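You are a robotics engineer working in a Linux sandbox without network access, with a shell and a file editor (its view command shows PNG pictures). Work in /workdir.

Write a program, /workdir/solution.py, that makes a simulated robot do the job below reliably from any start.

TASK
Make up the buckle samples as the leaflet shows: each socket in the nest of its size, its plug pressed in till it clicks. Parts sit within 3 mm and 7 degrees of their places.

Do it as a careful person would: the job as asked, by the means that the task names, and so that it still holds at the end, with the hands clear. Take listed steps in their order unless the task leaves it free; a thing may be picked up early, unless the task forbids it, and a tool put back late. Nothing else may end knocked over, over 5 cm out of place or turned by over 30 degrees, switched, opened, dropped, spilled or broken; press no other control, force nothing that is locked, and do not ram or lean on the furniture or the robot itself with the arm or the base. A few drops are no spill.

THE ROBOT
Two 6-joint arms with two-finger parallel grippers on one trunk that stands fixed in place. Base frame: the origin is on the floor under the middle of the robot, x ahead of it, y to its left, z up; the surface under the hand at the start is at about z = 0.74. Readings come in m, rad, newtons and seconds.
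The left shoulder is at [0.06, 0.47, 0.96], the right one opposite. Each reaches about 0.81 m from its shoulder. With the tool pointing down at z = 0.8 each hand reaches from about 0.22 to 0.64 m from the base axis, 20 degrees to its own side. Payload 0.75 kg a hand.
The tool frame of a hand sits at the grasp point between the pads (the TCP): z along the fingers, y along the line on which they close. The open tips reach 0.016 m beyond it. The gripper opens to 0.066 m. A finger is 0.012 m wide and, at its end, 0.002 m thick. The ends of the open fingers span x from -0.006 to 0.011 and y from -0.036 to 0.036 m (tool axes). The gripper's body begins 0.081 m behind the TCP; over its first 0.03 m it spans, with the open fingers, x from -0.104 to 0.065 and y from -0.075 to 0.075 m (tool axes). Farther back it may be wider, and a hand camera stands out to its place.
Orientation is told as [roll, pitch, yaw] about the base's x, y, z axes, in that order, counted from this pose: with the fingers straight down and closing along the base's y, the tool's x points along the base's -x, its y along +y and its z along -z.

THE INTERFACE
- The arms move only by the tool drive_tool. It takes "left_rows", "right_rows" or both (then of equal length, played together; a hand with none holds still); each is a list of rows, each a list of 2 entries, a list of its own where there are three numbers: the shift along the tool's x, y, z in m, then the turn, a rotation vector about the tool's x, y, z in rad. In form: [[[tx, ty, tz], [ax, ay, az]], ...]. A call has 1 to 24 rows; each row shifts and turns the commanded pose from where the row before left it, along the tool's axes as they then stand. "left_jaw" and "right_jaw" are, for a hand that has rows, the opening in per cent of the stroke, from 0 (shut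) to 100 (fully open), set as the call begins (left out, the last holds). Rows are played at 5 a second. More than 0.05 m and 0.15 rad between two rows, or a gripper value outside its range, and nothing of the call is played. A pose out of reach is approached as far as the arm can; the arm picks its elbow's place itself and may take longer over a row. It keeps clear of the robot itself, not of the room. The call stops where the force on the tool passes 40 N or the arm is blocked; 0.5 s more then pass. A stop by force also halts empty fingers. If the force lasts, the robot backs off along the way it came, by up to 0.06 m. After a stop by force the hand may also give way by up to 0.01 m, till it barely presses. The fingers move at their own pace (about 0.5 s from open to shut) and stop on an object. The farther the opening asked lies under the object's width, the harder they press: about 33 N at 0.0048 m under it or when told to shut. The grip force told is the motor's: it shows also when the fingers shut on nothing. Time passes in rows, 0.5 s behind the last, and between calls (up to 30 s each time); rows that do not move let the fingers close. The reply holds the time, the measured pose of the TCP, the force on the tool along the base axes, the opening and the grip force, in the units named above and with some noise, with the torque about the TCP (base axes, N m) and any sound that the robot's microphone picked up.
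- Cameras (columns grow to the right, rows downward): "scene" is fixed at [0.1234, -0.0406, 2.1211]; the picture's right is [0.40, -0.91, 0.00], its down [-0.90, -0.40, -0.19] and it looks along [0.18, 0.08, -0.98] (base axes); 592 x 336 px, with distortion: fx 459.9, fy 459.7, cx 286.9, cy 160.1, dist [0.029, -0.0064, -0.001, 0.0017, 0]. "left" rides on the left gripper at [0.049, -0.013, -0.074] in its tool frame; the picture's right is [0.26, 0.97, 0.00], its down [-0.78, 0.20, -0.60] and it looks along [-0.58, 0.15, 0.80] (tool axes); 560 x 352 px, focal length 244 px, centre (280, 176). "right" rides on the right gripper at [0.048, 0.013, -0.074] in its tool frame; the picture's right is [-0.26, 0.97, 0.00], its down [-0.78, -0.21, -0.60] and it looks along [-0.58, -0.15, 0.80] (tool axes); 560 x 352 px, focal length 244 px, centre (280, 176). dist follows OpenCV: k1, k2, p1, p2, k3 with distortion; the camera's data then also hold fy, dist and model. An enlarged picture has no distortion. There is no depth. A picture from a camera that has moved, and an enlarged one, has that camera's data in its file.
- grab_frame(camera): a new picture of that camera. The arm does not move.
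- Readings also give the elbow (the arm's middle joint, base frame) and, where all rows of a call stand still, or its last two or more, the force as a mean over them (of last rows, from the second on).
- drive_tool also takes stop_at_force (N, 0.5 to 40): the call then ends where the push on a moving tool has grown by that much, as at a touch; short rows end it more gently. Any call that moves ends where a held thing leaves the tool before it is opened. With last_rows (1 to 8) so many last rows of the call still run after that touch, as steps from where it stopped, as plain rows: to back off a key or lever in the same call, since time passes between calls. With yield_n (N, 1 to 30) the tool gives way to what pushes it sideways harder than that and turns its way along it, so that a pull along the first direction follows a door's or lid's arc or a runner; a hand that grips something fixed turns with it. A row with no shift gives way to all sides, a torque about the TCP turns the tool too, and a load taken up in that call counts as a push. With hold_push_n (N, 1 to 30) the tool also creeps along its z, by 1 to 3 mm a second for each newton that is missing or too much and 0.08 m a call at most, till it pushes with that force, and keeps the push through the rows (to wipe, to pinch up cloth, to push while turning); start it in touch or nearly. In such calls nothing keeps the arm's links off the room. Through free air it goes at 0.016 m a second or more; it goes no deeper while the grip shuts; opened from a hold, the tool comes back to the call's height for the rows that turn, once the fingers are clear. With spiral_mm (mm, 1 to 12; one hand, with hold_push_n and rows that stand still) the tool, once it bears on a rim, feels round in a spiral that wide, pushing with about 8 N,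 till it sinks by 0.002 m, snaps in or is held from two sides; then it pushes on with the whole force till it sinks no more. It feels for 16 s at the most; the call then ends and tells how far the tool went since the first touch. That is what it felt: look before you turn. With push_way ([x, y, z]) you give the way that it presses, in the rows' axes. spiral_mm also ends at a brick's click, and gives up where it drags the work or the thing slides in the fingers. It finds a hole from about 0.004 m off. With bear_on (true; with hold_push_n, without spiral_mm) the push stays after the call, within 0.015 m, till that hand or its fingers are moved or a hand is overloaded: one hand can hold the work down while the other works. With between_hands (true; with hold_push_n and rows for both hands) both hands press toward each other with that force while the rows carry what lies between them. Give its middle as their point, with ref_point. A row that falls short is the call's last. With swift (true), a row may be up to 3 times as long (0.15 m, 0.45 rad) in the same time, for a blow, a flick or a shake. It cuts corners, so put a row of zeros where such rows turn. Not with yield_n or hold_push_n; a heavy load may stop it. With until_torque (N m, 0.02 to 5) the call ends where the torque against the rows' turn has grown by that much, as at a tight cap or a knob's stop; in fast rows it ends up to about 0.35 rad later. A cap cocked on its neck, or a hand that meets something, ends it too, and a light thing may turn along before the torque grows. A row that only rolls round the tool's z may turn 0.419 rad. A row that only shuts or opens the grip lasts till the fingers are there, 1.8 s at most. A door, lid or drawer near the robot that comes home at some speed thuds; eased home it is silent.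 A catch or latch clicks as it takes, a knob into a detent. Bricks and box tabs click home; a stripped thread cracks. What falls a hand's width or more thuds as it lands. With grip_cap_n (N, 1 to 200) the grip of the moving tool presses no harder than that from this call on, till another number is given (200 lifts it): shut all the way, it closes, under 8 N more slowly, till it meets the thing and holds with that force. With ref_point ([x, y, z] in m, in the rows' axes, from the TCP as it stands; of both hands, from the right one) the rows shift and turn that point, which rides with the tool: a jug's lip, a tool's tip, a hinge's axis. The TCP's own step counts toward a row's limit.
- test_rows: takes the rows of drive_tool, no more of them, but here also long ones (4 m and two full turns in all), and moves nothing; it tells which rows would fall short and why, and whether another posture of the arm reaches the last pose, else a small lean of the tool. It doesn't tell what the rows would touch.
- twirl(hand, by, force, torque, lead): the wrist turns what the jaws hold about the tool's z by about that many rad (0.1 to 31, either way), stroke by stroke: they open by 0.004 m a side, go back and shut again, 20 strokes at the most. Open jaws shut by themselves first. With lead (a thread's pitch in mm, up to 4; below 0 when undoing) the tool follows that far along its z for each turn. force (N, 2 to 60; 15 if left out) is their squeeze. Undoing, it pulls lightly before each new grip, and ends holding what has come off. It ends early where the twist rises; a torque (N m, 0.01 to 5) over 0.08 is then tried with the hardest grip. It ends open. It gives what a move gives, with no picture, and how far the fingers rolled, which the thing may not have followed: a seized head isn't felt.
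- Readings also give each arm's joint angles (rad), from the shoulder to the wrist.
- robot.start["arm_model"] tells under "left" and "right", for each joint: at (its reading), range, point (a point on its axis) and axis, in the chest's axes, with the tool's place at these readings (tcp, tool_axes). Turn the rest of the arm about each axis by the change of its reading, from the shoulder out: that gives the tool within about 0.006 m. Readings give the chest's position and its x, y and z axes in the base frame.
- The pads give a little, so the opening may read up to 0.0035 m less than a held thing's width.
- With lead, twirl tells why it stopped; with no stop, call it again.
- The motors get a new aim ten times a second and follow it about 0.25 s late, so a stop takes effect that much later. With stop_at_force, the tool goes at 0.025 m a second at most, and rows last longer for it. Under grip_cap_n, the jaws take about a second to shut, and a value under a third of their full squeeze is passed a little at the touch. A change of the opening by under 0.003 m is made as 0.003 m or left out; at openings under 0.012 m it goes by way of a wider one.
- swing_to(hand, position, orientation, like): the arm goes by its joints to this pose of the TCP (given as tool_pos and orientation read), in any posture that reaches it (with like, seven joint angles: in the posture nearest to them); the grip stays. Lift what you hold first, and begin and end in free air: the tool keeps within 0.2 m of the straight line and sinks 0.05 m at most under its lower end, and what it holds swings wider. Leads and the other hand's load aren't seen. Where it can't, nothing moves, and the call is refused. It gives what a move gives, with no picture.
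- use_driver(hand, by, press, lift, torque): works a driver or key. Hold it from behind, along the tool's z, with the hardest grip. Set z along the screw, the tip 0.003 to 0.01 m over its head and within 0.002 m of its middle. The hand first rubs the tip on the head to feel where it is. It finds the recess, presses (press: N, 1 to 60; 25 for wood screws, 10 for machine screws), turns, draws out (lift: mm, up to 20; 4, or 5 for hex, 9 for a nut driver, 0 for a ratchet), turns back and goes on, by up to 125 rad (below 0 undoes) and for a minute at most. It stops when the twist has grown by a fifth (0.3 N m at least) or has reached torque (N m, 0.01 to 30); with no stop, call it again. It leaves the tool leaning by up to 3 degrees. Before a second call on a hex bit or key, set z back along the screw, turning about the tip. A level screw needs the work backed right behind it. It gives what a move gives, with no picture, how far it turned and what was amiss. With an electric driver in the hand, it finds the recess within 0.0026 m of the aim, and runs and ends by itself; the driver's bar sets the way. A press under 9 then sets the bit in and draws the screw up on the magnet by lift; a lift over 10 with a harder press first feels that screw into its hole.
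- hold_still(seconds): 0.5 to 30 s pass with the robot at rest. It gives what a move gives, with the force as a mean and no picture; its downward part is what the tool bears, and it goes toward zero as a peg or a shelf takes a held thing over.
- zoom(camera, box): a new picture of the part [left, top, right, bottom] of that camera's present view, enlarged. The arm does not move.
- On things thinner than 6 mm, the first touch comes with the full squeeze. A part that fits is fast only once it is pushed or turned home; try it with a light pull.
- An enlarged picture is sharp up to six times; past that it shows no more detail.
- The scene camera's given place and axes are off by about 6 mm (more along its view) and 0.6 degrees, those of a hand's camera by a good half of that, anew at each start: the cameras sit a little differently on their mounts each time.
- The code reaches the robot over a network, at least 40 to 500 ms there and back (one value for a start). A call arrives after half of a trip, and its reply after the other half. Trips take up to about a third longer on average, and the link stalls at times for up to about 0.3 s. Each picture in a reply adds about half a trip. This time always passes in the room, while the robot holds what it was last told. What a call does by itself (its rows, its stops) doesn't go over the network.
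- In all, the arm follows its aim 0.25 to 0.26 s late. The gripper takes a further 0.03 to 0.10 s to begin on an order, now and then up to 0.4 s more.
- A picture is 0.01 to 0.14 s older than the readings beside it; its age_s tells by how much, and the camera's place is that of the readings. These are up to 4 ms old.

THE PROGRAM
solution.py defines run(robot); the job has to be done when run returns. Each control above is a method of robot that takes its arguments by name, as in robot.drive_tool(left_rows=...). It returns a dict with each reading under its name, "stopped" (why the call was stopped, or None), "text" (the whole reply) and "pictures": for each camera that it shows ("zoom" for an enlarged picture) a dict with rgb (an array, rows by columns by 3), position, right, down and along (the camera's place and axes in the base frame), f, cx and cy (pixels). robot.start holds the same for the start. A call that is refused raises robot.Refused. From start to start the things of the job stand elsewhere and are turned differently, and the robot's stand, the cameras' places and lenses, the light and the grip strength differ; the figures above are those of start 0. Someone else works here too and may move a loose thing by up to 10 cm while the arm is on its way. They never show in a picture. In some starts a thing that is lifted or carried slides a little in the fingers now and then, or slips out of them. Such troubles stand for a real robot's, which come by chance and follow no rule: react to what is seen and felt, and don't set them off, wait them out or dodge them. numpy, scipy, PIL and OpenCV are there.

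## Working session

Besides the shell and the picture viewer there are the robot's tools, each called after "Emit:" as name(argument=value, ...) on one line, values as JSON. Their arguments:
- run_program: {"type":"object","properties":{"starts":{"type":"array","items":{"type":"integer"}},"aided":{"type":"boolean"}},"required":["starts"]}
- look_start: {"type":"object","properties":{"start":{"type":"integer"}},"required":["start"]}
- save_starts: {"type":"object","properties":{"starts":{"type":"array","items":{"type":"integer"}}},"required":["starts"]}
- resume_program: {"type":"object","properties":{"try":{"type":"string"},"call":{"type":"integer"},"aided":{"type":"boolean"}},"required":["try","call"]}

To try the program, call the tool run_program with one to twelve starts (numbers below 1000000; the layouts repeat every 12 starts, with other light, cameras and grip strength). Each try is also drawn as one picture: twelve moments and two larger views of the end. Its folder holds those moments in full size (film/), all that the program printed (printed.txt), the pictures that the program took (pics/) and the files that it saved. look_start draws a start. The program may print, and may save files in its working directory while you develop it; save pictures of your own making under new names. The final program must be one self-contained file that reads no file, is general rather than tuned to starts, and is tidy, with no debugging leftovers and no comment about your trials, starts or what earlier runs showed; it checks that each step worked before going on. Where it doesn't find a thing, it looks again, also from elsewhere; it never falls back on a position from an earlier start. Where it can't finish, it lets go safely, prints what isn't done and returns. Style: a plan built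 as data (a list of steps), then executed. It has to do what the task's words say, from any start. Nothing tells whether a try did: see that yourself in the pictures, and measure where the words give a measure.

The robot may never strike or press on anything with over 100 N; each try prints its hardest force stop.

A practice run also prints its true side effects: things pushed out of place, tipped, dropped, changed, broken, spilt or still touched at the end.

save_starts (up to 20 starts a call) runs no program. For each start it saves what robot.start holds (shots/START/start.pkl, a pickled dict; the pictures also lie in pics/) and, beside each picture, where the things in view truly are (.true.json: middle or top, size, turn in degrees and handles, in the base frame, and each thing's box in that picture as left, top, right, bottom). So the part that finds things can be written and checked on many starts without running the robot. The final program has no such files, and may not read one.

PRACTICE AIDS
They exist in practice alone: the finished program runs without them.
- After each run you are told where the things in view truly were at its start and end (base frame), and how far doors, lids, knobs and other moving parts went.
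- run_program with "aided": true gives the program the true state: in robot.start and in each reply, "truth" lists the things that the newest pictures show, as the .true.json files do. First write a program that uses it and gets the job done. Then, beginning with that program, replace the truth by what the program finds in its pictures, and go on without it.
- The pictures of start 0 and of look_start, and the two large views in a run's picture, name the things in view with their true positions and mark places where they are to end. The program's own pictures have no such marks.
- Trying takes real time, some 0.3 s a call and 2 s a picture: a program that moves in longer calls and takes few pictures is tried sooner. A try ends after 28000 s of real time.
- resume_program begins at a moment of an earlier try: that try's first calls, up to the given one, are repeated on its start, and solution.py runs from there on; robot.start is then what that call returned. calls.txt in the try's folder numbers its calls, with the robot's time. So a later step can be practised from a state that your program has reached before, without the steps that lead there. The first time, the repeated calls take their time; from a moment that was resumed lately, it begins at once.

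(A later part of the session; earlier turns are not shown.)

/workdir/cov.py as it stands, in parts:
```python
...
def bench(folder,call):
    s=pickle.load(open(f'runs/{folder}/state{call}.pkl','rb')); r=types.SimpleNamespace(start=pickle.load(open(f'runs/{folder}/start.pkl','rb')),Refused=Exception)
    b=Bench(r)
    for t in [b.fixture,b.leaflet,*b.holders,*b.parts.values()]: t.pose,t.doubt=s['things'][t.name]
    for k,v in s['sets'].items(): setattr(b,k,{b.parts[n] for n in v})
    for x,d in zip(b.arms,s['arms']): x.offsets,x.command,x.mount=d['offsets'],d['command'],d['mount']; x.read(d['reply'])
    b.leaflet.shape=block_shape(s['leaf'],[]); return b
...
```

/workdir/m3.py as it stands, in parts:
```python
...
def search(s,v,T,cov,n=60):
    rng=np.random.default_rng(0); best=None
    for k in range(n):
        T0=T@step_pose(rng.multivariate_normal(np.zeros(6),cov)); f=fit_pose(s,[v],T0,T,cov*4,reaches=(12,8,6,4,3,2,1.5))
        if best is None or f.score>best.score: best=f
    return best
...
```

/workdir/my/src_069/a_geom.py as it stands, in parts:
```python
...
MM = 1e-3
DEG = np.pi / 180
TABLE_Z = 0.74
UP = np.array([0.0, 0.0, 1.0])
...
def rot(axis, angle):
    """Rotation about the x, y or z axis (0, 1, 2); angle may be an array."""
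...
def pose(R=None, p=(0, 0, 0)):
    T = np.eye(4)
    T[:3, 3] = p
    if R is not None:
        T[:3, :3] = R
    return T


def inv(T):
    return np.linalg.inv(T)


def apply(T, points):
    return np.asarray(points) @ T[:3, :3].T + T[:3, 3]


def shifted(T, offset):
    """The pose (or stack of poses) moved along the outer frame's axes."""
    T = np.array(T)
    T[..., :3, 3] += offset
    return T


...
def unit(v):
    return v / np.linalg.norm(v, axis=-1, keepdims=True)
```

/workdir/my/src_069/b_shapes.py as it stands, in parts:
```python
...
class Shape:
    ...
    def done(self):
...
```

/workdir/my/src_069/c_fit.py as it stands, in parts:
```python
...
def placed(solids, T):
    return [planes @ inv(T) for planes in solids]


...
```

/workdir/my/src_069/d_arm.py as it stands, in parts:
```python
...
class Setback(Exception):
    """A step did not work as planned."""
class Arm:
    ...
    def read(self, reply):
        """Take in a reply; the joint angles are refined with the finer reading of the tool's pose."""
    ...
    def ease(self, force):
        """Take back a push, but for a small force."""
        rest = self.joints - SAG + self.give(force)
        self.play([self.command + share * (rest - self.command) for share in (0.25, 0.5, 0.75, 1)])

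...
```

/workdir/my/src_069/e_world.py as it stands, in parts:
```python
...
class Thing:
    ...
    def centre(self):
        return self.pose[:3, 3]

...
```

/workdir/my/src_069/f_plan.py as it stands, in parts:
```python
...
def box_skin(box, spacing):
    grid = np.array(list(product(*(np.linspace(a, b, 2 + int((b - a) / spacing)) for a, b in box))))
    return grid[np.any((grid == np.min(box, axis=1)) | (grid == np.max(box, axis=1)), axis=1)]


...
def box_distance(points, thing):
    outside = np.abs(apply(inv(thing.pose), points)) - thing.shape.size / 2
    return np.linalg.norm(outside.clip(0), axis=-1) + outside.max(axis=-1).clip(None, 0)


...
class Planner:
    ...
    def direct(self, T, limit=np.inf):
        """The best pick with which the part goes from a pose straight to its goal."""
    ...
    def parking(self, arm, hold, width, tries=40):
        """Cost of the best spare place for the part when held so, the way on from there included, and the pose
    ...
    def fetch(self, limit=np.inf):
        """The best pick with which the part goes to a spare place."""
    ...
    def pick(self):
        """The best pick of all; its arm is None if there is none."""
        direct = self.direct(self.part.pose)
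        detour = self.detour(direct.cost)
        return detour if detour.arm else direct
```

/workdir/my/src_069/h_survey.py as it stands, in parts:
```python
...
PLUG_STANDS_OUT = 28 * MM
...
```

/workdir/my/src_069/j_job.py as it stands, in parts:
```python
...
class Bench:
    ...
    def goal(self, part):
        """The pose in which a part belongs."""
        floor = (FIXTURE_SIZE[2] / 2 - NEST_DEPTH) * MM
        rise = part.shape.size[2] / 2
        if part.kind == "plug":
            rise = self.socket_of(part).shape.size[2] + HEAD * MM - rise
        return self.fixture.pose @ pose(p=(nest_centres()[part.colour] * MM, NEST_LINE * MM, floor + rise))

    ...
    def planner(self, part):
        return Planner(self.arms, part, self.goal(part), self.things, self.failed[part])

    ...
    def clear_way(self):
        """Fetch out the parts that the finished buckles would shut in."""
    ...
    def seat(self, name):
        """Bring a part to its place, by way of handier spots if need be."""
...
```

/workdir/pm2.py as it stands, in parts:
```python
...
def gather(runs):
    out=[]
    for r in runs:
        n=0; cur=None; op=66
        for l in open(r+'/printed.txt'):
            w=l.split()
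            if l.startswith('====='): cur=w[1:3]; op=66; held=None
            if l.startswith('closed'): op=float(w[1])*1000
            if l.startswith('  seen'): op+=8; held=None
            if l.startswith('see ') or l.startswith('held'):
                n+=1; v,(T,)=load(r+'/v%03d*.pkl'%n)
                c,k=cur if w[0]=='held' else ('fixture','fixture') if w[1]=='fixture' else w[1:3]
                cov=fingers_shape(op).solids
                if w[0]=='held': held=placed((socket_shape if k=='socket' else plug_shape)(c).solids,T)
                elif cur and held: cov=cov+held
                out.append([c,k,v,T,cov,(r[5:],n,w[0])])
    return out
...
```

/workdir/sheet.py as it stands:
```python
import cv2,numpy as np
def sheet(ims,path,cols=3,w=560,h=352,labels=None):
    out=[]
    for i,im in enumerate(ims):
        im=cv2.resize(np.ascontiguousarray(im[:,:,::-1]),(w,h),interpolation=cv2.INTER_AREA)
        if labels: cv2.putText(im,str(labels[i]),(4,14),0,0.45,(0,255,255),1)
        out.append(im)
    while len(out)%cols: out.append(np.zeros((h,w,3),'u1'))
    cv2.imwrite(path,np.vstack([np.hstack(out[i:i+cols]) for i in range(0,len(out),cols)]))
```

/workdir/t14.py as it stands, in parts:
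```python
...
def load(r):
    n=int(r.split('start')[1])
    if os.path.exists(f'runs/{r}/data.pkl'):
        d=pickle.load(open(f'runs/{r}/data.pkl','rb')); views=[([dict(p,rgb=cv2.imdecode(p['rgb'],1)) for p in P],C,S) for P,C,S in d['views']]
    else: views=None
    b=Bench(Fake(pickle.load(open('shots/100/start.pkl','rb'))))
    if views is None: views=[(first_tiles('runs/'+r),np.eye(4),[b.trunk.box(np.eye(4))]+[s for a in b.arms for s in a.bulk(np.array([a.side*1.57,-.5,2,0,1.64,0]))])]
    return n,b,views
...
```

View /workdir/my/a.png

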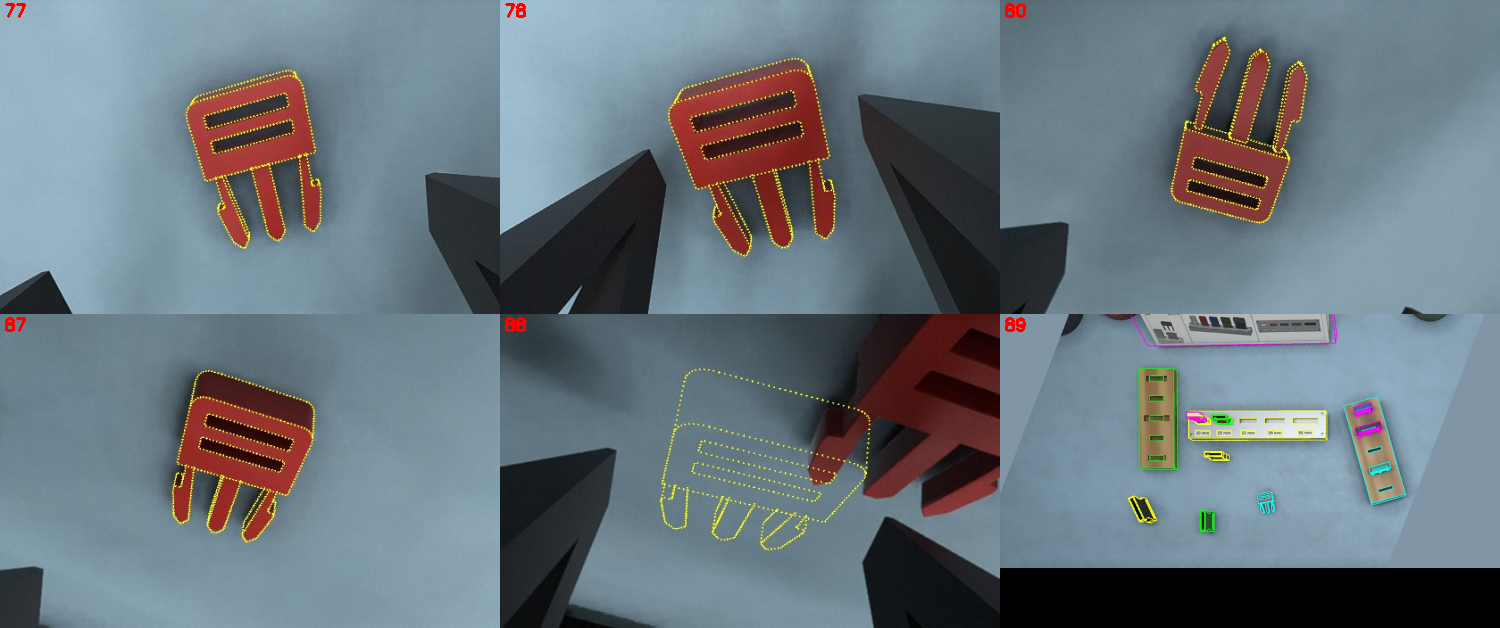

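```bash
cd /workdir; echo "full runs with logs:"; ls -d runs/0[3-6]*_start* | wc -l; grep -H "Setback at" runs/0[3-6]*_start*/printed.txt | grep -v "065_" | sed 's/runs\///; s/\/printed.txt//' | cut -c1-170; echo; grep -H "HEARD" runs/0[2-6]*_start*/log.txt | grep -v "snap" | grep -v 065_ | cut -c1-150
```

```text
full runs with logs:
110
032_start0:Setback at the blue socket into the 32 mm nest: the blue socket did not go down in its nest.
032_start7:Setback at the white plug into its socket: the white plug is no longer where it was.
032_start7:Setback at the blue socket into the 32 mm nest: the blue socket did not go in.
033_start17:Setback at the red plug into its socket: the red plug is not in its place.
033_start17:Setback at the red plug into its socket: the red plug is not in its place.
033_start17:Setback at the red plug into its socket: the red socket is out of reach.
033_start17:Setback at the red plug into its socket: the red socket is out of reach.
033_start17:Setback at the red plug into its socket: the red socket is out of reach.
033_start17:Setback at the red plug into its socket: the red socket is out of reach.
050_start26:Setback at calibrating the arms: the left hand cannot find the fixture.
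050_start26:Setback at calibrating the arms: the left hand cannot find the fixture.
050_start26:Setback at calibrating the arms: the left hand cannot find the fixture.
050_start26:Setback at calibrating the arms: the left hand cannot find the fixture.
050_start26:Setback at calibrating the arms: the left hand cannot find the fixture.
050_start26:Setback at calibrating the arms: the left hand cannot find the fixture.
050_start28:Setback at the white socket into the 20 mm nest: the left hand did not get round the white socket.
050_start28:Setback at the white socket into the 20 mm nest: the white socket is no longer where it was.
050_start28:Setback at the white socket into the 20 mm nest: the white socket is no longer where it was.
050_start30:Setback at the blue plug into its socket: the blue plug is no longer where it was.
050_start35:Setback at the white socket into the 20 mm nest: the white socket is no longer where it was.
050_start35:Setback at the white socket into the 20 mm nest: the white socket is no longer where it was.
050_start35:Setback at the white socket into the 20 mm nest: the white socket is no longer where it was.
050_start35:Setback at the white socket into the 20 mm nest: the white socket is no longer where it was.
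050_start35:Setback at the white socket into the 20 mm nest: the white socket is no longer where it was.
050_start35:Setback at the white socket into the 20 mm nest: the white socket is no longer where it was.
057_start100:Setback at the red plug into its socket: the red plug is not where it seemed to be.
057_start153:Setback at the white plug into its socket: the white plug is not where it seemed to be.
057_start26:Setback at the red plug into its socket: the red plug is not where it seemed to be.
058_start200:Setback at the black plug into its socket: the black plug is not where it seemed to be.
058_start201:Setback at the blue socket into the 32 mm nest: the blue socket is not where it seemed to be.
058_start206:Setback at the red plug into its socket: the red plug is not where it seemed to be.
058_start211:Setback at the blue socket into the 32 mm nest: the left arm cannot reach so far.
059_start207:Setback at x: the white plug is not in its place.
060_start207:Setback at x: the blue plug is not in its place.
060_start207:Setback at x: the blue socket is not in its place.
060_start207:Setback at x: the blue socket is not in its place.
060_start207:Setback at x: the left arm cannot reach so far.
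060_start207:Setback at x: the blue plug is not where it seemed to be.
060_start207:Setback at x: the blue plug cannot be gripped.
066_start37:Setback at x: the blue plug cannot be gripped.
066_start37:Setback at x: the blue plug cannot be gripped.
066_start37:Setback at x: the blue plug cannot be gripped.
066_start37:Setback at x: the blue plug cannot be gripped.
066_start37:Setback at x: the blue plug cannot be gripped.
066_start37:Setback at x: the blue plug cannot be gripped.
067_start45:Setback at x: the red socket cannot be gripped.
067_start45:Setback at x: the red socket cannot be gripped.
067_start45:Setback at x: the red socket cannot be gripped.
067_start45:Setback at x: the red socket cannot be gripped.
067_start45:Setback at x: the red socket cannot be gripped.
067_start45:Setback at x: the red socket cannot be gripped.
069_start218:Setback at the red plug into its socket: the right hand did not get round the red plug.
069_start218:Setback at the red plug into its socket: the red plug is not where it seemed to be.
069_start222:Setback at the blue plug into its socket: the blue plug is not where it seemed to be.
069_start223:Setback at the white plug into its socket: the white plug is not where it seemed to be.
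```

```bash
cd /workdir; python3 - <<'E'
import glob,re,numpy as np
rows=[]
for f in sorted(glob.glob('runs/058_start*/log.txt')+glob.glob('runs/069_start*/log.txt')):
    L=open(f).read().split('\n')
    for i,l in enumerate(L):
        if 'jaws 0.0 ->' in l and 'home_in' in L[i-1]:
            v=[float(x) for x in re.findall(r'-?\d+\.\d',L[i-1].split('home_in')[1])]
            rows.append((np.linalg.norm(v[:3]),f[5:17],l.split()[0],v))
d=np.array([r[0] for r in rows]); print(len(d),np.percentile(d,[50,80,90,95,99,100]).round(2))
for r in sorted(rows)[-10:]: print(r)
# in-hand shifts
big=[]
for f in sorted(glob.glob('runs/058_start*/log.txt')+glob.glob('runs/069_start*/log.txt')):
    for l in open(f):
        if 'see_held search' in l:
            v=[float(x) for x in re.findall(r'-?\d+\.\d',l.split('[')[1])]
            if np.linalg.norm(v[:3])>3 or np.linalg.norm(v[3:])>7: big.append((f[5:17],l.strip()))
print(len(big))
for b in big: print(*b)
E
```

```text
323 [0.94 1.25 1.42 1.55 2.58 3.39]
(np.float64(1.835755975068582), '058_start210', 'c59', [-1.2, -0.7, -1.2, 0.0, -0.3, 0.2])
(np.float64(1.8708286933869707), '058_start202', 'c468', [0.9, -1.0, -1.3, 0.2, -0.1, 0.3])
(np.float64(2.024845673131659), '058_start205', 'c531', [1.5, 1.1, 0.8, -0.1, 0.4, 0.1])
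(np.float64(2.1400934559032696), '069_start218', 'c348', [-0.1, -0.4, 2.1, -0.2, -0.0, 0.1])
(np.float64(2.4124676163629637), '058_start200', 'c166', [1.4, 0.5, 1.9, -0.1, 0.3, 0.2])
(np.float64(2.4738633753705965), '058_start207', 'c638', [1.0, 1.6, 1.6, -0.3, 0.2, 0.0])
(np.float64(2.609597670139978), '058_start210', 'c215', [-1.6, -1.6, -1.3, 0.2, -0.2, 0.0])
(np.float64(2.6551836094703507), '069_start212', 'c408', [0.5, 0.2, 2.6, 0.0, 0.0, 0.0])
(np.float64(2.80178514522438), '058_start210', 'c172', [1.9, -1.0, 1.8, 0.2, 0.2, 0.3])
(np.float64(3.389690251335659), '058_start206', 'c106', [-3.2, 0.2, -1.1, 0.0, -0.4, 0.1])
23
058_start200 c339    v104 see_held search blue plug 0.75 485 [-0.1 -1.1 -5.0 | -0.9 0.1 0.1]
058_start200 c558    v175 see_held search black plug 0.80 751 [-0.1 -0.2 -4.9 | 4.4 0.1 0.1]
058_start201 c343    v113 see_held search blue plug 0.85 580 [0.1 0.7 -3.6 | 1.9 -0.2 -0.2]
058_start201 c388    v128 see_held search green socket 0.80 266 [-0.6 0.2 -4.1 | 0.4 0.2 -0.0]
058_start201 c425    v141 see_held search green plug 0.85 627 [0.3 1.1 -6.3 | 2.7 -0.7 0.4]
058_start202 c203    v71 see_held search red plug 0.76 497 [0.1 -3.7 0.0 | -4.0 -0.5 -0.2]
058_start202 c475    v156 see_held search black socket 0.73 231 [-2.5 -0.6 -4.1 | -0.9 6.0 0.5]
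058_start202 c478    v159 see_held search black socket 0.74 256 [2.8 0.4 -2.9 | 0.1 -5.7 -0.7]
058_start203 c567    v169 see_held search black socket 0.87 354 [-0.0 0.2 -3.6 | 0.0 -0.7 0.3]
058_start206 c158    v45 see_held search white plug 0.78 332 [-0.1 -5.9 0.9 | -9.4 -0.0 0.2]
058_start206 c233    v67 see_held search red socket 0.77 279 [0.6 0.2 -3.1 | -0.7 0.1 -0.1]
058_start206 c588    v170 see_held search black socket 0.78 328 [-0.2 -0.0 -6.6 | -0.3 -0.0 0.1]
058_start209 c453    v139 see_held search green socket 0.83 433 [-0.1 2.5 -4.1 | -1.4 0.2 0.1]
069_start212 c204    v66 see_held search red socket 0.71 226 [-0.3 -0.0 -3.3 | 0.8 0.3 -0.3]
069_start216 c256    v74 see_held search red plug 0.79 493 [-0.1 -3.0 -0.1 | -2.8 -0.0 -0.5]
069_start217 c368    v118 see_held search blue plug 0.83 581 [0.0 1.1 -5.0 | 2.3 0.0 -0.3]
069_start217 c565    v181 see_held search black plug 0.83 737 [0.1 1.5 -5.3 | 2.7 -0.4 0.1]
069_start218 c66    v21 see_held search green socket 0.87 308 [4.1 -0.2 -6.2 | -0.5 -7.6 0.3]
069_start220 c484    v166 see_held search black plug 0.86 237 [0.0 -0.2 -6.1 | -0.6 -0.1 0.3]
069_start221 c96    v39 see_held search white plug 0.73 444 [0.0 -3.1 -0.1 | -4.3 -0.1 0.5]
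069_start221 c204    v70 see_held search red socket 0.83 234 [-0.3 -0.0 -4.4 | -0.3 -0.1 0.3]
069_start221 c599    v199 see_held search black plug 0.87 218 [-0.5 0.5 -6.7 | 0.8 0.7 0.2]
069_start222 c184    v59 see_held search red socket 0.82 326 [0.2 0.1 -3.5 | -0.1 0.5 0.1]
```

```bash
cd /workdir; for f in cov.py cov2.py; do echo "=== $f"; cat $f; done; cat dev.py | head -40; nproc; free -g
```

```text
=== cov.py
import os; os.environ['OMP_NUM_THREADS']=os.environ['OPENBLAS_NUM_THREADS']='1'
from dev import *
import re,types,sys,time,multiprocessing as mp
def bench(folder,call):
    s=pickle.load(open(f'runs/{folder}/state{call}.pkl','rb')); r=types.SimpleNamespace(start=pickle.load(open(f'runs/{folder}/start.pkl','rb')),Refused=Exception)
    b=Bench(r)
    for t in [b.fixture,b.leaflet,*b.holders,*b.parts.values()]: t.pose,t.doubt=s['things'][t.name]
    for k,v in s['sets'].items(): setattr(b,k,{b.parts[n] for n in v})
    for x,d in zip(b.arms,s['arms']): x.offsets,x.command,x.mount=d['offsets'],d['command'],d['mount']; x.read(d['reply'])
    b.leaflet.shape=block_shape(s['leaf'],[]); return b
SRC=[(f'058_start{n}',) for n in range(200,212)]
def case(i):
    rng=np.random.default_rng(i)
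    folder=SRC[i%12][0]; call=min(int(re.findall(r'state(\d+)',f)[0]) for f in glob.glob(f'runs/{folder}/state*.pkl'))
    b=bench(folder,call); names=list(b.parts); k=int(rng.choice([1,1,1,3,3,3,2,4,5,7,9])); part=b.parts[names[k]]
    for n in names[:k]: b.parts[n].pose=b.goal(b.parts[n])
    others=[t for t in b.things if t is not part and t.kind!='leaflet']
    for _ in range(500):
        p=np.array([rng.uniform(0.58,0.72),rng.uniform(-0.22,0.22),TABLE_Z+part.shape.size[1]/2])
        T=pose(rot(2,rng.uniform(0,6.28))@rot(0,np.pi/2),p)
        skin=apply(T,box_skin(np.outer(part.shape.size/MM,(-.5,.5)),8)*MM)
        far=min(np.linalg.norm((p-a.shoulder)[:2]) for a in b.arms)
        if min(box_distance(skin,t).min() for t in others+[b.leaflet])>0.006 and 0.66<far<0.755: break
    part.pose=T; return b,part,far
def one(i):
    b,part,far=case(i); t=time.time(); p=b.planner(part).pick()
    return i,part.name,part.centre.round(3).tolist(),round(far,3),('none' if not p.arm else 'slide' if p.slid is not None else 'final' if p.grasp.final else 'fetch'),round(p.cost,1),round(time.time()-t,1)
if __name__=='__main__':
    import re
    R=mp.Pool(os.cpu_count()).map(one,range(int(sys.argv[1])),1); pickle.dump(R,open('my/cov.pkl','wb'))
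    for lo in (0.66,0.68,0.70,0.72,0.74):
        r=[x for x in R if lo<=x[3]<lo+0.02]; print(lo,len(r),{k:sum(x[4]==k for x in r) for k in('final','fetch','slide','none')},'t max',max(x[6] for x in r))
    for x in R:
        if x[4]=='none' and x[3]<0.735: print(x)
=== cov2.py
from cov import *
def diag(i):
    b,part,far=case(i); pl=b.planner(part); x,y,z=part.shape.size/2; s=np.sign(part.pose[2,1]); out=[]
    for sp in [(0,z-13*MM),(0,z-5*MM),(x-6*MM,z-8*MM),(6*MM-x,z-8*MM),(0,z-21*MM),(0,8*MM-z),(x-6*MM,8*MM-z),(6*MM-x,8*MM-z)]:
        t=pl.touches(apply(part.pose,(sp[0],s*y,sp[1])),SLIDE_OPENING); out.append('%4.1f'%t[0][0].cost if t else ' -  ')
    return '%2d %-12s %.3f '%(i,part.name,far)+' '.join(out)
R=pickle.load(open('my/cov.pkl','rb'))
for l in mp.Pool(2).map(diag,[x[0] for x in R if x[4]=='none' and x[3]<0.745],1): print(l)
import os; os.environ['OMP_NUM_THREADS']='1'; os.environ['OPENBLAS_NUM_THREADS']='1'
import glob,pickle,json
for _f in sorted(glob.glob('/workdir/src/*.py')): exec(compile(open(_f).read(),_f,'exec'))
from sheet import sheet
np.set_printoptions(precision=3,suppress=True,linewidth=170)
def overlay(view,items,covers=(),k=1):
    im=cv2.resize(view.rgb,None,fx=k,fy=k,interpolation=cv2.INTER_CUBIC)
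    for i,(shape,T) in enumerate(items):
        ids=visible_edges(shape,T,view,covers,MM)
        for p in view.project(apply(T,shape.points[ids]))[0]:
            cv2.circle(im,tuple(int(v) for v in np.round(((p+0.5)*k-0.5)*8)),6,[(255,255,0),(255,0,255),(0,255,0),(0,255,255)][i%4],-1,cv2.LINE_8,3)
    return im
def rectify(view,T,axis,level,ur,vr,res,grid=5,gamma=0.7):
    us=np.arange(ur[0],ur[1],res); vs=np.arange(vr[1],vr[0],-res); U,V=np.meshgrid(us,vs)
    P=np.insert(np.stack([U,V],-1),axis,level,axis=-1)*MM
    im=sample(view.rgb,view.project(apply(T,P))[0]); im=(255*(im/255.)**gamma).astype('u1')
    for a in np.arange(np.ceil(ur[0]/grid)*grid,ur[1],grid):
        x=int(round((a-ur[0])/res)); cv2.putText(im,'%d'%a,(x-8,10),0,0.33,(255,255,0))
        for b in np.arange(np.ceil(vr[0]/grid)*grid,vr[1],grid):
            cv2.circle(im,(x,int(round((vr[1]-b)/res))),1,(255,255,0),-1)
    for b in np.arange(np.ceil(vr[0]/grid)*grid,vr[1],grid): cv2.putText(im,'%d'%b,(0,int((vr[1]-b)/res)+4),0,0.33,(255,255,0))
    return im
def load_view(f):
    d=pickle.load(open(f,'rb')); rgb=cv2.imdecode(d['png'],1)
    return View(dict(rgb=rgb,f=d['f'],cx=d['centre'][0]+.5,cy=d['centre'][1]+.5),d['T']),d
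2
               total        used        free      shared  buff/cache   available
Mem:               3           0           3           0           0           3
Swap:              0           0           0
```

```bash
cd /workdir; ls shots | head -30; python3 - <<'E'
import json,glob
for s in range(12):
    f=sorted(glob.glob(f'shots/{s}/pics/*scene.true.json'))
    if not f: f=sorted(glob.glob(f'shots/{108+s}/pics/*scene*.true.json'))
    d=json.load(open(f[0]))
    if s==0: print(json.dumps(d)[:900])
    th=d['things'] if isinstance(d,dict) else d
    print(s,'; '.join('%s %s %s'%(t['name'].replace(' buckle',''),[round(v,2) for v in t.get('centre',t.get('middle',[]))[:2]],t.get('yaw',t.get('turn'))) for t in th if 'socket' not in t['name'] or 'holder' in t['name']))
E
```

```text
0
1
10
100
101
102
103
104
105
106
107
108
109
11
110
111
112
113
114
115
116
117
118
119
120
121
122
123
124
125
{"time_s": 0.0, "things": [{"name": "white buckle socket", "centre": [0.469, 0.38, 0.76], "size": [0.03, 0.011, 0.04], "yaw": -75.0, "tilt": 0, "foot_top_z": [0.74, 0.78], "box": [200, 86, 212, 96]}, {"name": "red buckle socket", "centre": [0.351, -0.051, 0.761], "size": [0.035, 0.011, 0.042], "yaw": 15.0, "tilt": 0, "foot_top_z": [0.74, 0.782], "box": [315, 174, 322, 187]}, {"name": "blue buckle socket", "centre": [0.432, 0.101, 0.762], "size": [0.042, 0.012, 0.045], "yaw": 35.0, "tilt": 0, "foot_top_z": [0.74, 0.785], "box": [279, 128, 286, 145]}, {"name": "green buckle socket", "centre": [0.416, -0.035, 0.764], "size": [0.048, 0.012, 0.047], "yaw": -74.0, "tilt": 0, "foot_top_z": [0.74, 0.787], "box": [313, 154, 331, 163]}, {"name": "black buckle socket", "centre": [0.622, -0.068, 0.766], "size": [0.06, 0.013, 0.052], "yaw": 150.0, "tilt": 0, "foot_top_z": [0.74, 0.792], "box":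 [348, 
0 white plug [0.59, 0.05] 9.0; red plug [0.29, -0.11] 38.0; blue plug [0.5, -0.27] -113.0; green plug [0.37, -0.21] -113.0; black plug [0.45, -0.25] -113.0; plug holder [0.41, -0.23] -113.0; socket holder [0.55, 0.24] -90.0
1 white plug [0.4, -0.32] 134.0; red plug [0.48, -0.07] -5.0; blue plug [0.68, -0.28] -86.0; green plug [0.53, -0.29] -86.0; black plug [0.63, -0.28] -86.0; socket holder [0.55, 0.2] -90.0; plug holder [0.58, -0.29] -86.0
2 white plug [0.71, -0.21] -85.0; red plug [0.35, -0.01] 29.0; blue plug [0.56, -0.26] -74.0; green plug [0.42, -0.29] -74.0; black plug [0.51, -0.27] -74.0; plug holder [0.47, -0.28] -74.0; socket holder [0.55, 0.24] -90.0
3 white plug [0.62, -0.03] -165.0; red plug [0.41, -0.26] 179.0; blue plug [0.66, -0.27] -102.0; green plug [0.52, -0.24] -102.0; black plug [0.61, -0.26] -102.0; plug holder [0.57, -0.25] -102.0
4 white plug [0.48, -0.1] 175.0; red plug [0.46, -0.36] -88.0; blue plug [0.59, -0.24] -77.0; green plug [0.45, -0.28] -77.0; black plug [0.54, -0.26] -77.0; socket holder [0.55, 0.24] -90.0; plug holder [0.49, -0.27] -77.0
5 white plug [0.49, -0.27] 85.0; red plug [0.42, 0.11] 121.0; blue plug [0.66, -0.17] -90.0; green plug [0.52, -0.17] -90.0; black plug [0.61, -0.17] -90.0; plug holder [0.56, -0.17] -90.0; socket holder [0.55, 0.29] -90.0
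6 white plug [0.38, -0.27] 10.0; red plug [0.43, -0.1] -7.0; blue plug [0.65, -0.19] -65.0; green plug [0.52, -0.25] -65.0; black plug [0.6, -0.21] -65.0; socket holder [0.55, 0.24] -90.0; plug holder [0.56, -0.23] -65.0
7 white plug [0.64, -0.06] 74.0; red plug [0.42, -0.1] -31.0; blue plug [0.63, -0.22] -88.0; green plug [0.49, -0.23] -88.0; black plug [0.58, -0.22] -88.0; plug holder [0.54, -0.23] -88.0; socket holder [0.55, 0.29] -90.0
8 white plug [0.48, 0.28] 141.0; red plug [0.36, 0.04] 124.0; blue plug [0.65, -0.02] -67.0; green plug [0.52, -0.07] -67.0; black plug [0.6, -0.04] -67.0; socket holder [0.53, 0.43] -71.0
9 white plug [0.45, -0.17] -60.0; red plug [0.43, -0.09] -103.0; blue plug [0.64, -0.37] -119.0; green plug [0.52, -0.3] -119.0; black plug [0.6, -0.35] -119.0; socket holder [0.55, 0.2] -90.0; plug holder [0.56, -0.32] -119.0
10 white plug [0.5, -0.23] -91.0; red plug [0.39, -0.22] 34.0; blue plug [0.61, -0.35] -101.0; green plug [0.47, -0.32] -101.0; black plug [0.56, -0.34] -101.0; plug holder [0.52, -0.33] -101.0; socket holder [0.55, 0.2] -90.0
11 white plug [0.39, -0.12] -157.0; red plug [0.52, -0.28] -84.0; blue plug [0.68, -0.16] -82.0; green plug [0.54, -0.18] -82.0; black plug [0.64, -0.17] -82.0; plug holder [0.59, -0.17] -82.0; socket holder [0.55, 0.29] -90.0
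```

```bash
cd /workdir; cat > sim.py <<'E'
from cov import *
import itertools
def layout(i):
    rng=np.random.default_rng(1000+i)
    folder=f'069_start{216+i%8}'; call=min(int(re.findall(r'state(\d+)',f)[0]) for f in glob.glob(f'runs/{folder}/state*.pkl'))
    b=bench(folder,call); b.placed,b.latched,b.done=set(),set(),set()
    y0=rng.choice([-.05,0,.05,.2,-.1,.1,.15,-.15],p=[.25,.3,.25,.06,.05,.05,.02,.02]); dy=y0-b.fixture.centre[1]
    for t in [b.fixture,b.leaflet,b.holders[0]]: t.pose=shifted(t.pose,(0,dy,0))
    for p in b.parts.values(): p.pose=None
    h=b.holders[1]; h.pose=None
    def free(t,T,room):
        skin=apply(T,box_skin(np.outer(t.shape.size/MM,(-.5,.5)),8)*MM)
        return min(box_distance(skin,o).min() for o in b.things if o is not t)>room and min(np.linalg.norm((T[:3,3]-a.shoulder)[:2]) for a in b.arms)<0.735
    while True:
        T=pose(rot(2,rng.uniform(-30,30)*DEG),(rng.uniform(.41,.59),y0-rng.uniform(.21,.29),TABLE_Z+.018))
        if free(h,T,0.006): h.pose=T; break
    for c,u in (('blue',96),('black',48),('green',-48)):
        p=b.parts[c+' plug']; p.pose=h.pose@pose(rot(2,np.pi/2),(u*MM,0,.018+PLUG_STANDS_OUT-p.shape.size[2]/2))
    for p in b.parts.values():
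        while p.pose is None:
            if p.kind=='socket': T=pose(rot(2,rng.uniform(0,6.28)),(rng.uniform(.28,.675),y0+rng.uniform(-.09,.38),TABLE_Z+p.shape.size[2]/2))
            else: T=pose(rot(2,rng.uniform(0,6.28))@rot(0,np.pi/2),(rng.uniform(.29,.71),y0+rng.uniform(-.37,.09),TABLE_Z+p.shape.size[1]/2))
            if free(p,T,0.008): p.pose=T
    return b,y0
def simulate(i):
    b,y0=layout(i); log=[]; t0=time.time()
    b.survey=lambda *a:None
    def move(part,choose):
        pl=b.planner(part); p=choose(pl)
        kind='none' if not p.arm else 'slide' if p.slid is not None else 'final' if p.grasp.final else 'fetch'
        log.append((part.name,kind,round(float(p.cost),1),part.centre[:2].round(3).tolist()))
        if kind=='none': raise Setback('none')
        if kind=='slide': b.failed[part].append(p); part.pose=p.slid[-1]@inv(p.grasp.pose); part.pose=level(part)
        elif kind=='fetch':
            T=pl.parking(p.arm,p.grasp.pose,p.grasp.width)[1]
            if T is None: raise Setback('noplace')
            part.pose=T; part.pose=level(part)
        else: part.pose=b.goal(part); b.done.add(part); b.placed.add(part)
    def level(part):
        T=part.pose; k=np.argmax(np.abs(T[2,:3])*[1,3 if abs(T[2,2])<.99 and abs(T[2,0])<.99 else 1,1]); v=T[:3,k]*np.sign(T[2,k] or 1); w=np.cross(v,UP)
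        R=Rotation.from_rotvec(unit(w+1e-12)*np.arccos(np.clip(v[2],-1,1))).as_matrix()@T[:3,:3]
        return pose(R,(*T[:2,3],TABLE_Z+part.shape.size[k]/2))
    b.move=move; ok=True
    with suppress(Setback): b.clear_way()
    log.append('|')
    try:
        for n in b.parts: b.seat(n)
    except Setback as e: ok=False
    print(i,y0,'OK' if ok else 'FAIL','t%d'%(time.time()-t0),[x for x in log if x=='|' or x[1]!='final' or x[2]>7],flush=True)
if __name__=='__main__':
    a=[int(v) for v in sys.argv[1:]]
    mp.Pool(2).map(simulate,range(*a) if len(a)==2 else a,1)
E
timeout 560 python3 sim.py 0 12 2>&1 | cut -c1-420
```

```text
0 0.0 OK t24 ['|', ('white plug', 'fetch', 4.7, [0.699, -0.299]), ('red plug', 'fetch', 4.3, [0.585, -0.307]), ('blue socket', 'fetch', 4.6, [0.601, -0.02])]
1 0.05 OK t36 ['|', ('white plug', 'fetch', 5.2, [0.674, -0.291]), ('red plug', 'fetch', 4.2, [0.336, 0.089]), ('blue plug', 'fetch', 6.7, [0.528, -0.275]), ('green socket', 'fetch', 4.8, [0.666, 0.143])]
2 0.0 OK t19 ['|', ('white plug', 'fetch', 4.2, [0.409, -0.355]), ('red socket', 'fetch', 6.1, [0.603, -0.022]), ('red plug', 'fetch', 4.1, [0.396, -0.022]), ('black socket', 'fetch', 2.9, [0.364, 0.246])]
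4 -0.05 OK t14 ['|', ('white socket', 'fetch', 2.9, [0.611, -0.081]), ('red socket', 'fetch', 3.6, [0.365, -0.121]), ('blue socket', 'fetch', 3.0, [0.579, 0.328])]
3 -0.05 OK t26 ['|', ('white plug', 'slide', 7.1, [0.642, -0.2]), ('white plug', 'fetch', 4.2, [0.611, -0.221]), ('red plug', 'fetch', 4.1, [0.447, -0.16]), ('black socket', 'fetch', 2.8, [0.354, 0.321])]
5 -0.05 OK t16 ['|', ('white socket', 'fetch', 4.9, [0.666, -0.064]), ('white plug', 'fetch', 4.7, [0.362, -0.113]), ('green socket', 'fetch', 2.6, [0.364, 0.302])]
6 0.0 OK t26 ['|', ('white plug', 'fetch', 4.3, [0.614, -0.332]), ('red socket', 'fetch', 3.0, [0.594, -0.081]), ('red plug', 'slide', 7.8, [0.663, -0.117]), ('red plug', 'fetch', 5.2, [0.609, -0.103])]
7 -0.05 OK t22 ['|', ('white socket', 'fetch', 2.3, [0.421, -0.12]), ('red plug', 'slide', 6.6, [0.606, -0.141]), ('red plug', 'fetch', 4.5, [0.627, -0.119]), ('green socket', 'fetch', 2.7, [0.381, 0.293])]
8 -0.05 OK t17 ['|', ('white plug', 'fetch', 4.2, [0.403, -0.249]), ('blue socket', 'fetch', 3.0, [0.408, 0.294]), ('green socket', 'fetch', 2.5, [0.447, 0.269]), ('black socket', 'fetch', 2.8, [0.298, 0.278])]
9 -0.05 OK t15 ['|', ('white plug', 'fetch', 4.0, [0.407, -0.13]), ('green socket', 'fetch', 2.7, [0.317, 0.19]), ('black socket', 'fetch', 3.7, [0.674, 0.324])]
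10 -0.05 OK t22 ['|', ('white plug', 'slide', 6.4, [0.657, -0.402]), ('white plug', 'fetch', 4.7, [0.649, -0.431]), ('red plug', 'fetch', 4.6, [0.319, -0.367]), ('blue socket', 'fetch', 3.2, [0.664, 0.279])]
11 0.0 OK t18 ['|', ('white plug', 'fetch', 4.2, [0.291, 0.019]), ('red plug', 'fetch', 4.2, [0.313, -0.151]), ('black socket', 'fetch', 2.8, [0.603, 0.376])]
```

```bash
cd /workdir; python3 sim.py 12 212 > my/sim1.txt 2>&1; grep -c OK my/sim1.txt; grep -v " OK " my/sim1.txt | cut -c1-500
```

```text
Still running in the background as job /tmp/bash_jobs.1000/b884fb664228 (pid 11631).
```

```bash
cd /workdir; grep -c OK my/sim1.txt; grep -v " OK " my/sim1.txt | cut -c1-600
```

```text
143
67 0.1 FAIL t21 ['|', ('white plug', 'fetch', 4.3, [0.372, -0.063]), ('red plug', 'none', inf, [0.682, -0.081])]
72 0.0 FAIL t17 ['|', ('white plug', 'slide', 17.5, [0.626, 0.019]), ('white plug', 'none', inf, [0.595, 0.027])]
133 0.0 FAIL t66 [('white plug', 'slide', 11.9, [0.669, 0.072]), '|', ('white plug', 'slide', 7.1, [0.629, 0.112]), ('white plug', 'slide', 6.8, [0.62, 0.141]), ('white plug', 'slide', 7.6, [0.605, 0.167]), ('white plug', 'slide', 6.7, [0.611, 0.14]), ('white plug', 'slide', 7.5, [0.603, 0.169]), ('white plug', 'slide', 7.3, [0.611, 0.14]), ('white plug', 'slide', 8.2, [0.603, 0.169]), ('white plug', 'slide', 8.1, [0.611, 0.14])]
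142 -0.05 FAIL t37 [('white plug', 'slide', 16.0, [0.622, 0.02]), '|', ('white plug', 'none', inf, [0.594, 0.036])]
```

```bash
cd /workdir; grep -c OK my/sim1.txt; grep -v " OK " my/sim1.txt | cut -c1-600; echo; grep " OK " my/sim1.txt | awk '{n=gsub(/slide/,"slide"); if (n>=3) print}' | cut -c1-500; echo; grep " OK " my/sim1.txt | grep -E "'final', [0-9]{2}|'(fetch|slide)', [0-9]{2}" | wc -l
```

```text
196
67 0.1 FAIL t21 ['|', ('white plug', 'fetch', 4.3, [0.372, -0.063]), ('red plug', 'none', inf, [0.682, -0.081])]
72 0.0 FAIL t17 ['|', ('white plug', 'slide', 17.5, [0.626, 0.019]), ('white plug', 'none', inf, [0.595, 0.027])]
133 0.0 FAIL t66 [('white plug', 'slide', 11.9, [0.669, 0.072]), '|', ('white plug', 'slide', 7.1, [0.629, 0.112]), ('white plug', 'slide', 6.8, [0.62, 0.141]), ('white plug', 'slide', 7.6, [0.605, 0.167]), ('white plug', 'slide', 6.7, [0.611, 0.14]), ('white plug', 'slide', 7.5, [0.603, 0.169]), ('white plug', 'slide', 7.3, [0.611, 0.14]), ('white plug', 'slide', 8.2, [0.603, 0.169]), ('white plug', 'slide', 8.1, [0.611, 0.14])]
142 -0.05 FAIL t37 [('white plug', 'slide', 16.0, [0.622, 0.02]), '|', ('white plug', 'none', inf, [0.594, 0.036])]

43 -0.05 OK t60 [('red plug', 'slide', 15.2, [0.605, 0.024]), ('red plug', 'slide', 18.0, [0.605, 0.054]), '|', ('red socket', 'fetch', 6.7, [0.663, -0.122]), ('red plug', 'slide', 12.7, [0.619, 0.022]), ('blue socket', 'fetch', 2.9, [0.383, 0.191])]

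18
```

```bash
cd /workdir; cat > sim2.py <<'E'
from sim import *
def draw(b,extra=()):
    im=np.full((520,760,3),235,np.uint8); P=lambda p:np.int32(np.c_[(0.38-p[:,1])*1000,(0.80-p[:,0])*1000])
    col=dict(white=(150,150,150),red=(0,0,220),blue=(220,80,0),green=(0,150,0),black=(0,0,0))
    for t in b.things:
        if t is b.trunk: continue
        c=t.corners
        if t is b.leaflet: c=c[c[:,2]<0.77]
        cv2.polylines(im,[cv2.convexHull(P(c))],True,col.get(t.colour,(0,120,160)),2)
        if t.kind=='plug': cv2.circle(im,tuple(P(apply(t.pose,[t.shape.size*(0,0,.35)]))[0]),3,col[t.colour],-1)
    return im
if __name__=='__main__':
    ims=[]
    for i in map(int,sys.argv[1:]):
        b,y0=layout(i); im=draw(b); cv2.putText(im,str(i),(5,20),0,.7,(0,0,0),2); ims.append(im)
    while len(ims)%2: ims.append(ims[0]*0)
    cv2.imwrite('my/a.png',np.vstack([np.hstack(ims[i:i+2]) for i in range(0,len(ims),2)]))
E
python3 sim2.py 67 72 133 142
```

```text
(no output)
```

View /workdir/my/a.png

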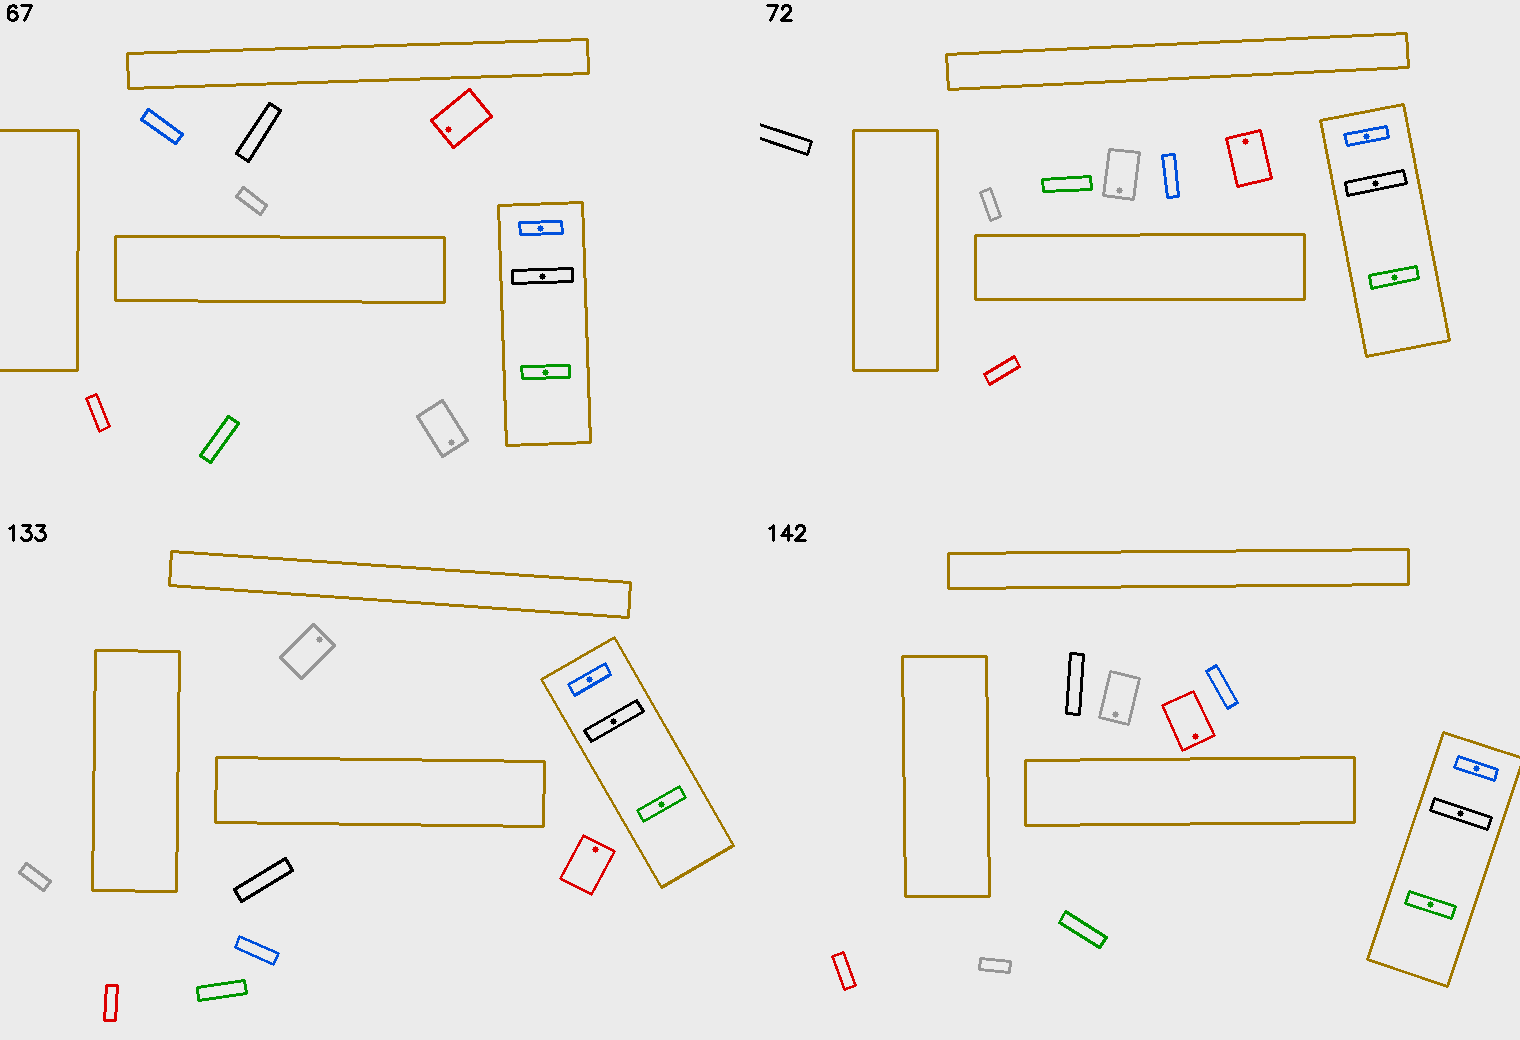

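```bash
cd /workdir; grep -h " PICK " runs/058_start*/log.txt runs/069_start*/log.txt | python3 -c "
import sys,re
r=[(float(re.search(r' c([\d.]+) t',l).group(1)),l.strip()) for l in sys.stdin if 'none' not in l]
print(len(r))
for c,l in sorted(r)[-16:]: print(l[:170])
"
cat > sim3.py <<'E'
from sim import *
b,y0=layout(133); part=b.parts['white plug']; s=b.parts['white socket']
for k in range(5):
    pl=b.planner(part); f=pl.fetch(); p=pl.pick()
    print(part.centre.round(3),'yaw',np.degrees(np.arctan2(part.pose[1,2],part.pose[0,2])).round(),'direct',pl.direct(part.pose).cost,'fetch',f.cost,'ease',pl.ease(part.pose,99),'pick',p.cost,p.slid is not None)
    if p.slid is None: break
    b.failed[part].append(p); T=p.slid[-1]@inv(p.grasp.pose)
    k_=1; v=T[:3,1]*np.sign(T[2,1]); R=Rotation.from_rotvec(unit(np.cross(v,UP)+1e-12)*np.arccos(np.clip(v[2],-1,1))).as_matrix()@T[:3,:3]
    part.pose=pose(R,(*T[:2,3],TABLE_Z+part.shape.size[1]/2))
    s.pose=b.goal(s)
E
python3 sim3.py
```

```text
348
c124 PICK white plug right E skew0 op+12 [40 lo q 1.16 0.81 0.74 0.87 -1.34] fetch c6.4 t0.0 at [ 0.609 -0.109  0.745] up 1
c80 PICK white plug right Z skew5 op+0 [0 lo q 1.02 0.89 -0.00 1.23 0.72] slide to [ 0.459 -0.108  0.751] c6.4 t0.0 at [ 0.484 -0.103  0.745] up 1
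c89 PICK white plug left Z skew29 op+0 [0 lo q 0.64 1.64 -0.00 0.85 -0.23] slide to [0.449 0.308 0.751] c6.4 t0.0 at [0.468 0.285 0.745] up 1
c98 PICK white plug left Z skew29 op+0 [0 hi q 0.64 1.65 -0.00 0.85 -0.23] slide to [0.448 0.308 0.751] c6.4 t0.0 at [0.468 0.285 0.745] up 1
c370 PICK blue plug left Z skew39 op+0 [30 lo q 1.08 0.85 -0.56 1.14 1.56] slide to [ 0.285 -0.082  0.754] c6.9 t0.0 at [ 0.241 -0.12   0.746] up 1
c317 PICK blue plug right E skew0 op+12 [50 lo q 1.16 0.73 -0.54 0.46 0.69] fetch c7.3 t0.0 at [ 0.641 -0.012  0.778] up 2
c285 PICK blue plug right E skew0 op+12 [50 lo q 1.17 0.71 -0.56 0.48 0.72] fetch c7.5 t0.0 at [ 0.642 -0.013  0.778] up 2
c488 PICK black plug right E skew0 op+6 [40 hi q 1.01 0.96 -0.50 0.57 -2.39] fetch c7.6 t0.0 at [ 0.596 -0.033  0.774] up 2
c81 PICK white plug left Z skew39 op+0 [30 lo q 1.11 0.80 0.14 0.72 -0.26] slide to [0.619 0.147 0.753] c7.9 t0.0 at [0.585 0.054 0.745] up 1
c97 PICK white plug left Z skew39 op+0 [30 lo q 1.12 0.78 0.14 0.73 -0.26] slide to [0.62  0.146 0.753] c8.0 t0.0 at [0.586 0.052 0.745] up 1
c529 PICK black plug right E skew0 op+6 [35 lo q 1.04 0.84 -0.23 0.68 0.39] fetch c8.2 t0.0 at [ 0.596 -0.032  0.775] up 2
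c98 PICK white plug right Z skew25 op+0 [40 lo q 1.14 0.80 0.04 0.50 -0.06] slide to [ 0.619 -0.107  0.754] c8.6 t0.0 at [ 0.618 -0.038  0.745] up 1
c99 PICK white plug right Z skew25 op+0 [40 lo q 1.15 0.79 0.04 0.50 -0.06] slide to [ 0.619 -0.107  0.754] c8.6 t0.0 at [ 0.618 -0.037  0.745] up 1
c97 PICK white plug right E skew36 op+0 [45 lo q 1.17 0.79 -0.52 0.48 0.71] slide to [ 0.611 -0.124  0.752] c9.2 t0.0 at [ 0.636 -0.054  0.745] up 1
c89 PICK white plug right E skew36 op+0 [45 lo q 1.17 0.79 -0.52 0.48 0.71] slide to [ 0.611 -0.125  0.752] c9.4 t0.0 at [ 0.637 -0.054  0.745] up 1
c490 PICK black socket right Z skew0 op+6 [35 lo q 1.12 0.76 0.42 0.76 -0.75] fetch c11.0 t0.0 at [ 0.618 -0.066  0.77 ] up 0
[0.669 0.072 0.745] yaw -44.0 direct inf fetch inf ease 99 pick 11.887612436608824 True
[0.629 0.112 0.745] yaw -44.0 direct inf fetch 6.172985411876611 ease 0.25978355016503063 pick 7.069890584520309 True
[0.62  0.141 0.745] yaw -44.0 direct inf fetch 5.496009972939269 ease 0.11471739993412632 pick 6.800426386773362 True
[0.605 0.167 0.745] yaw -44.0 direct inf fetch 5.587487415828826 ease 0.0700049000577908 pick 7.565290651112171 True
[0.611 0.14  0.745] yaw -79.0 direct inf fetch 8.159604282086748 ease 0.4728940851703045 pick 6.738991858917623 True
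```

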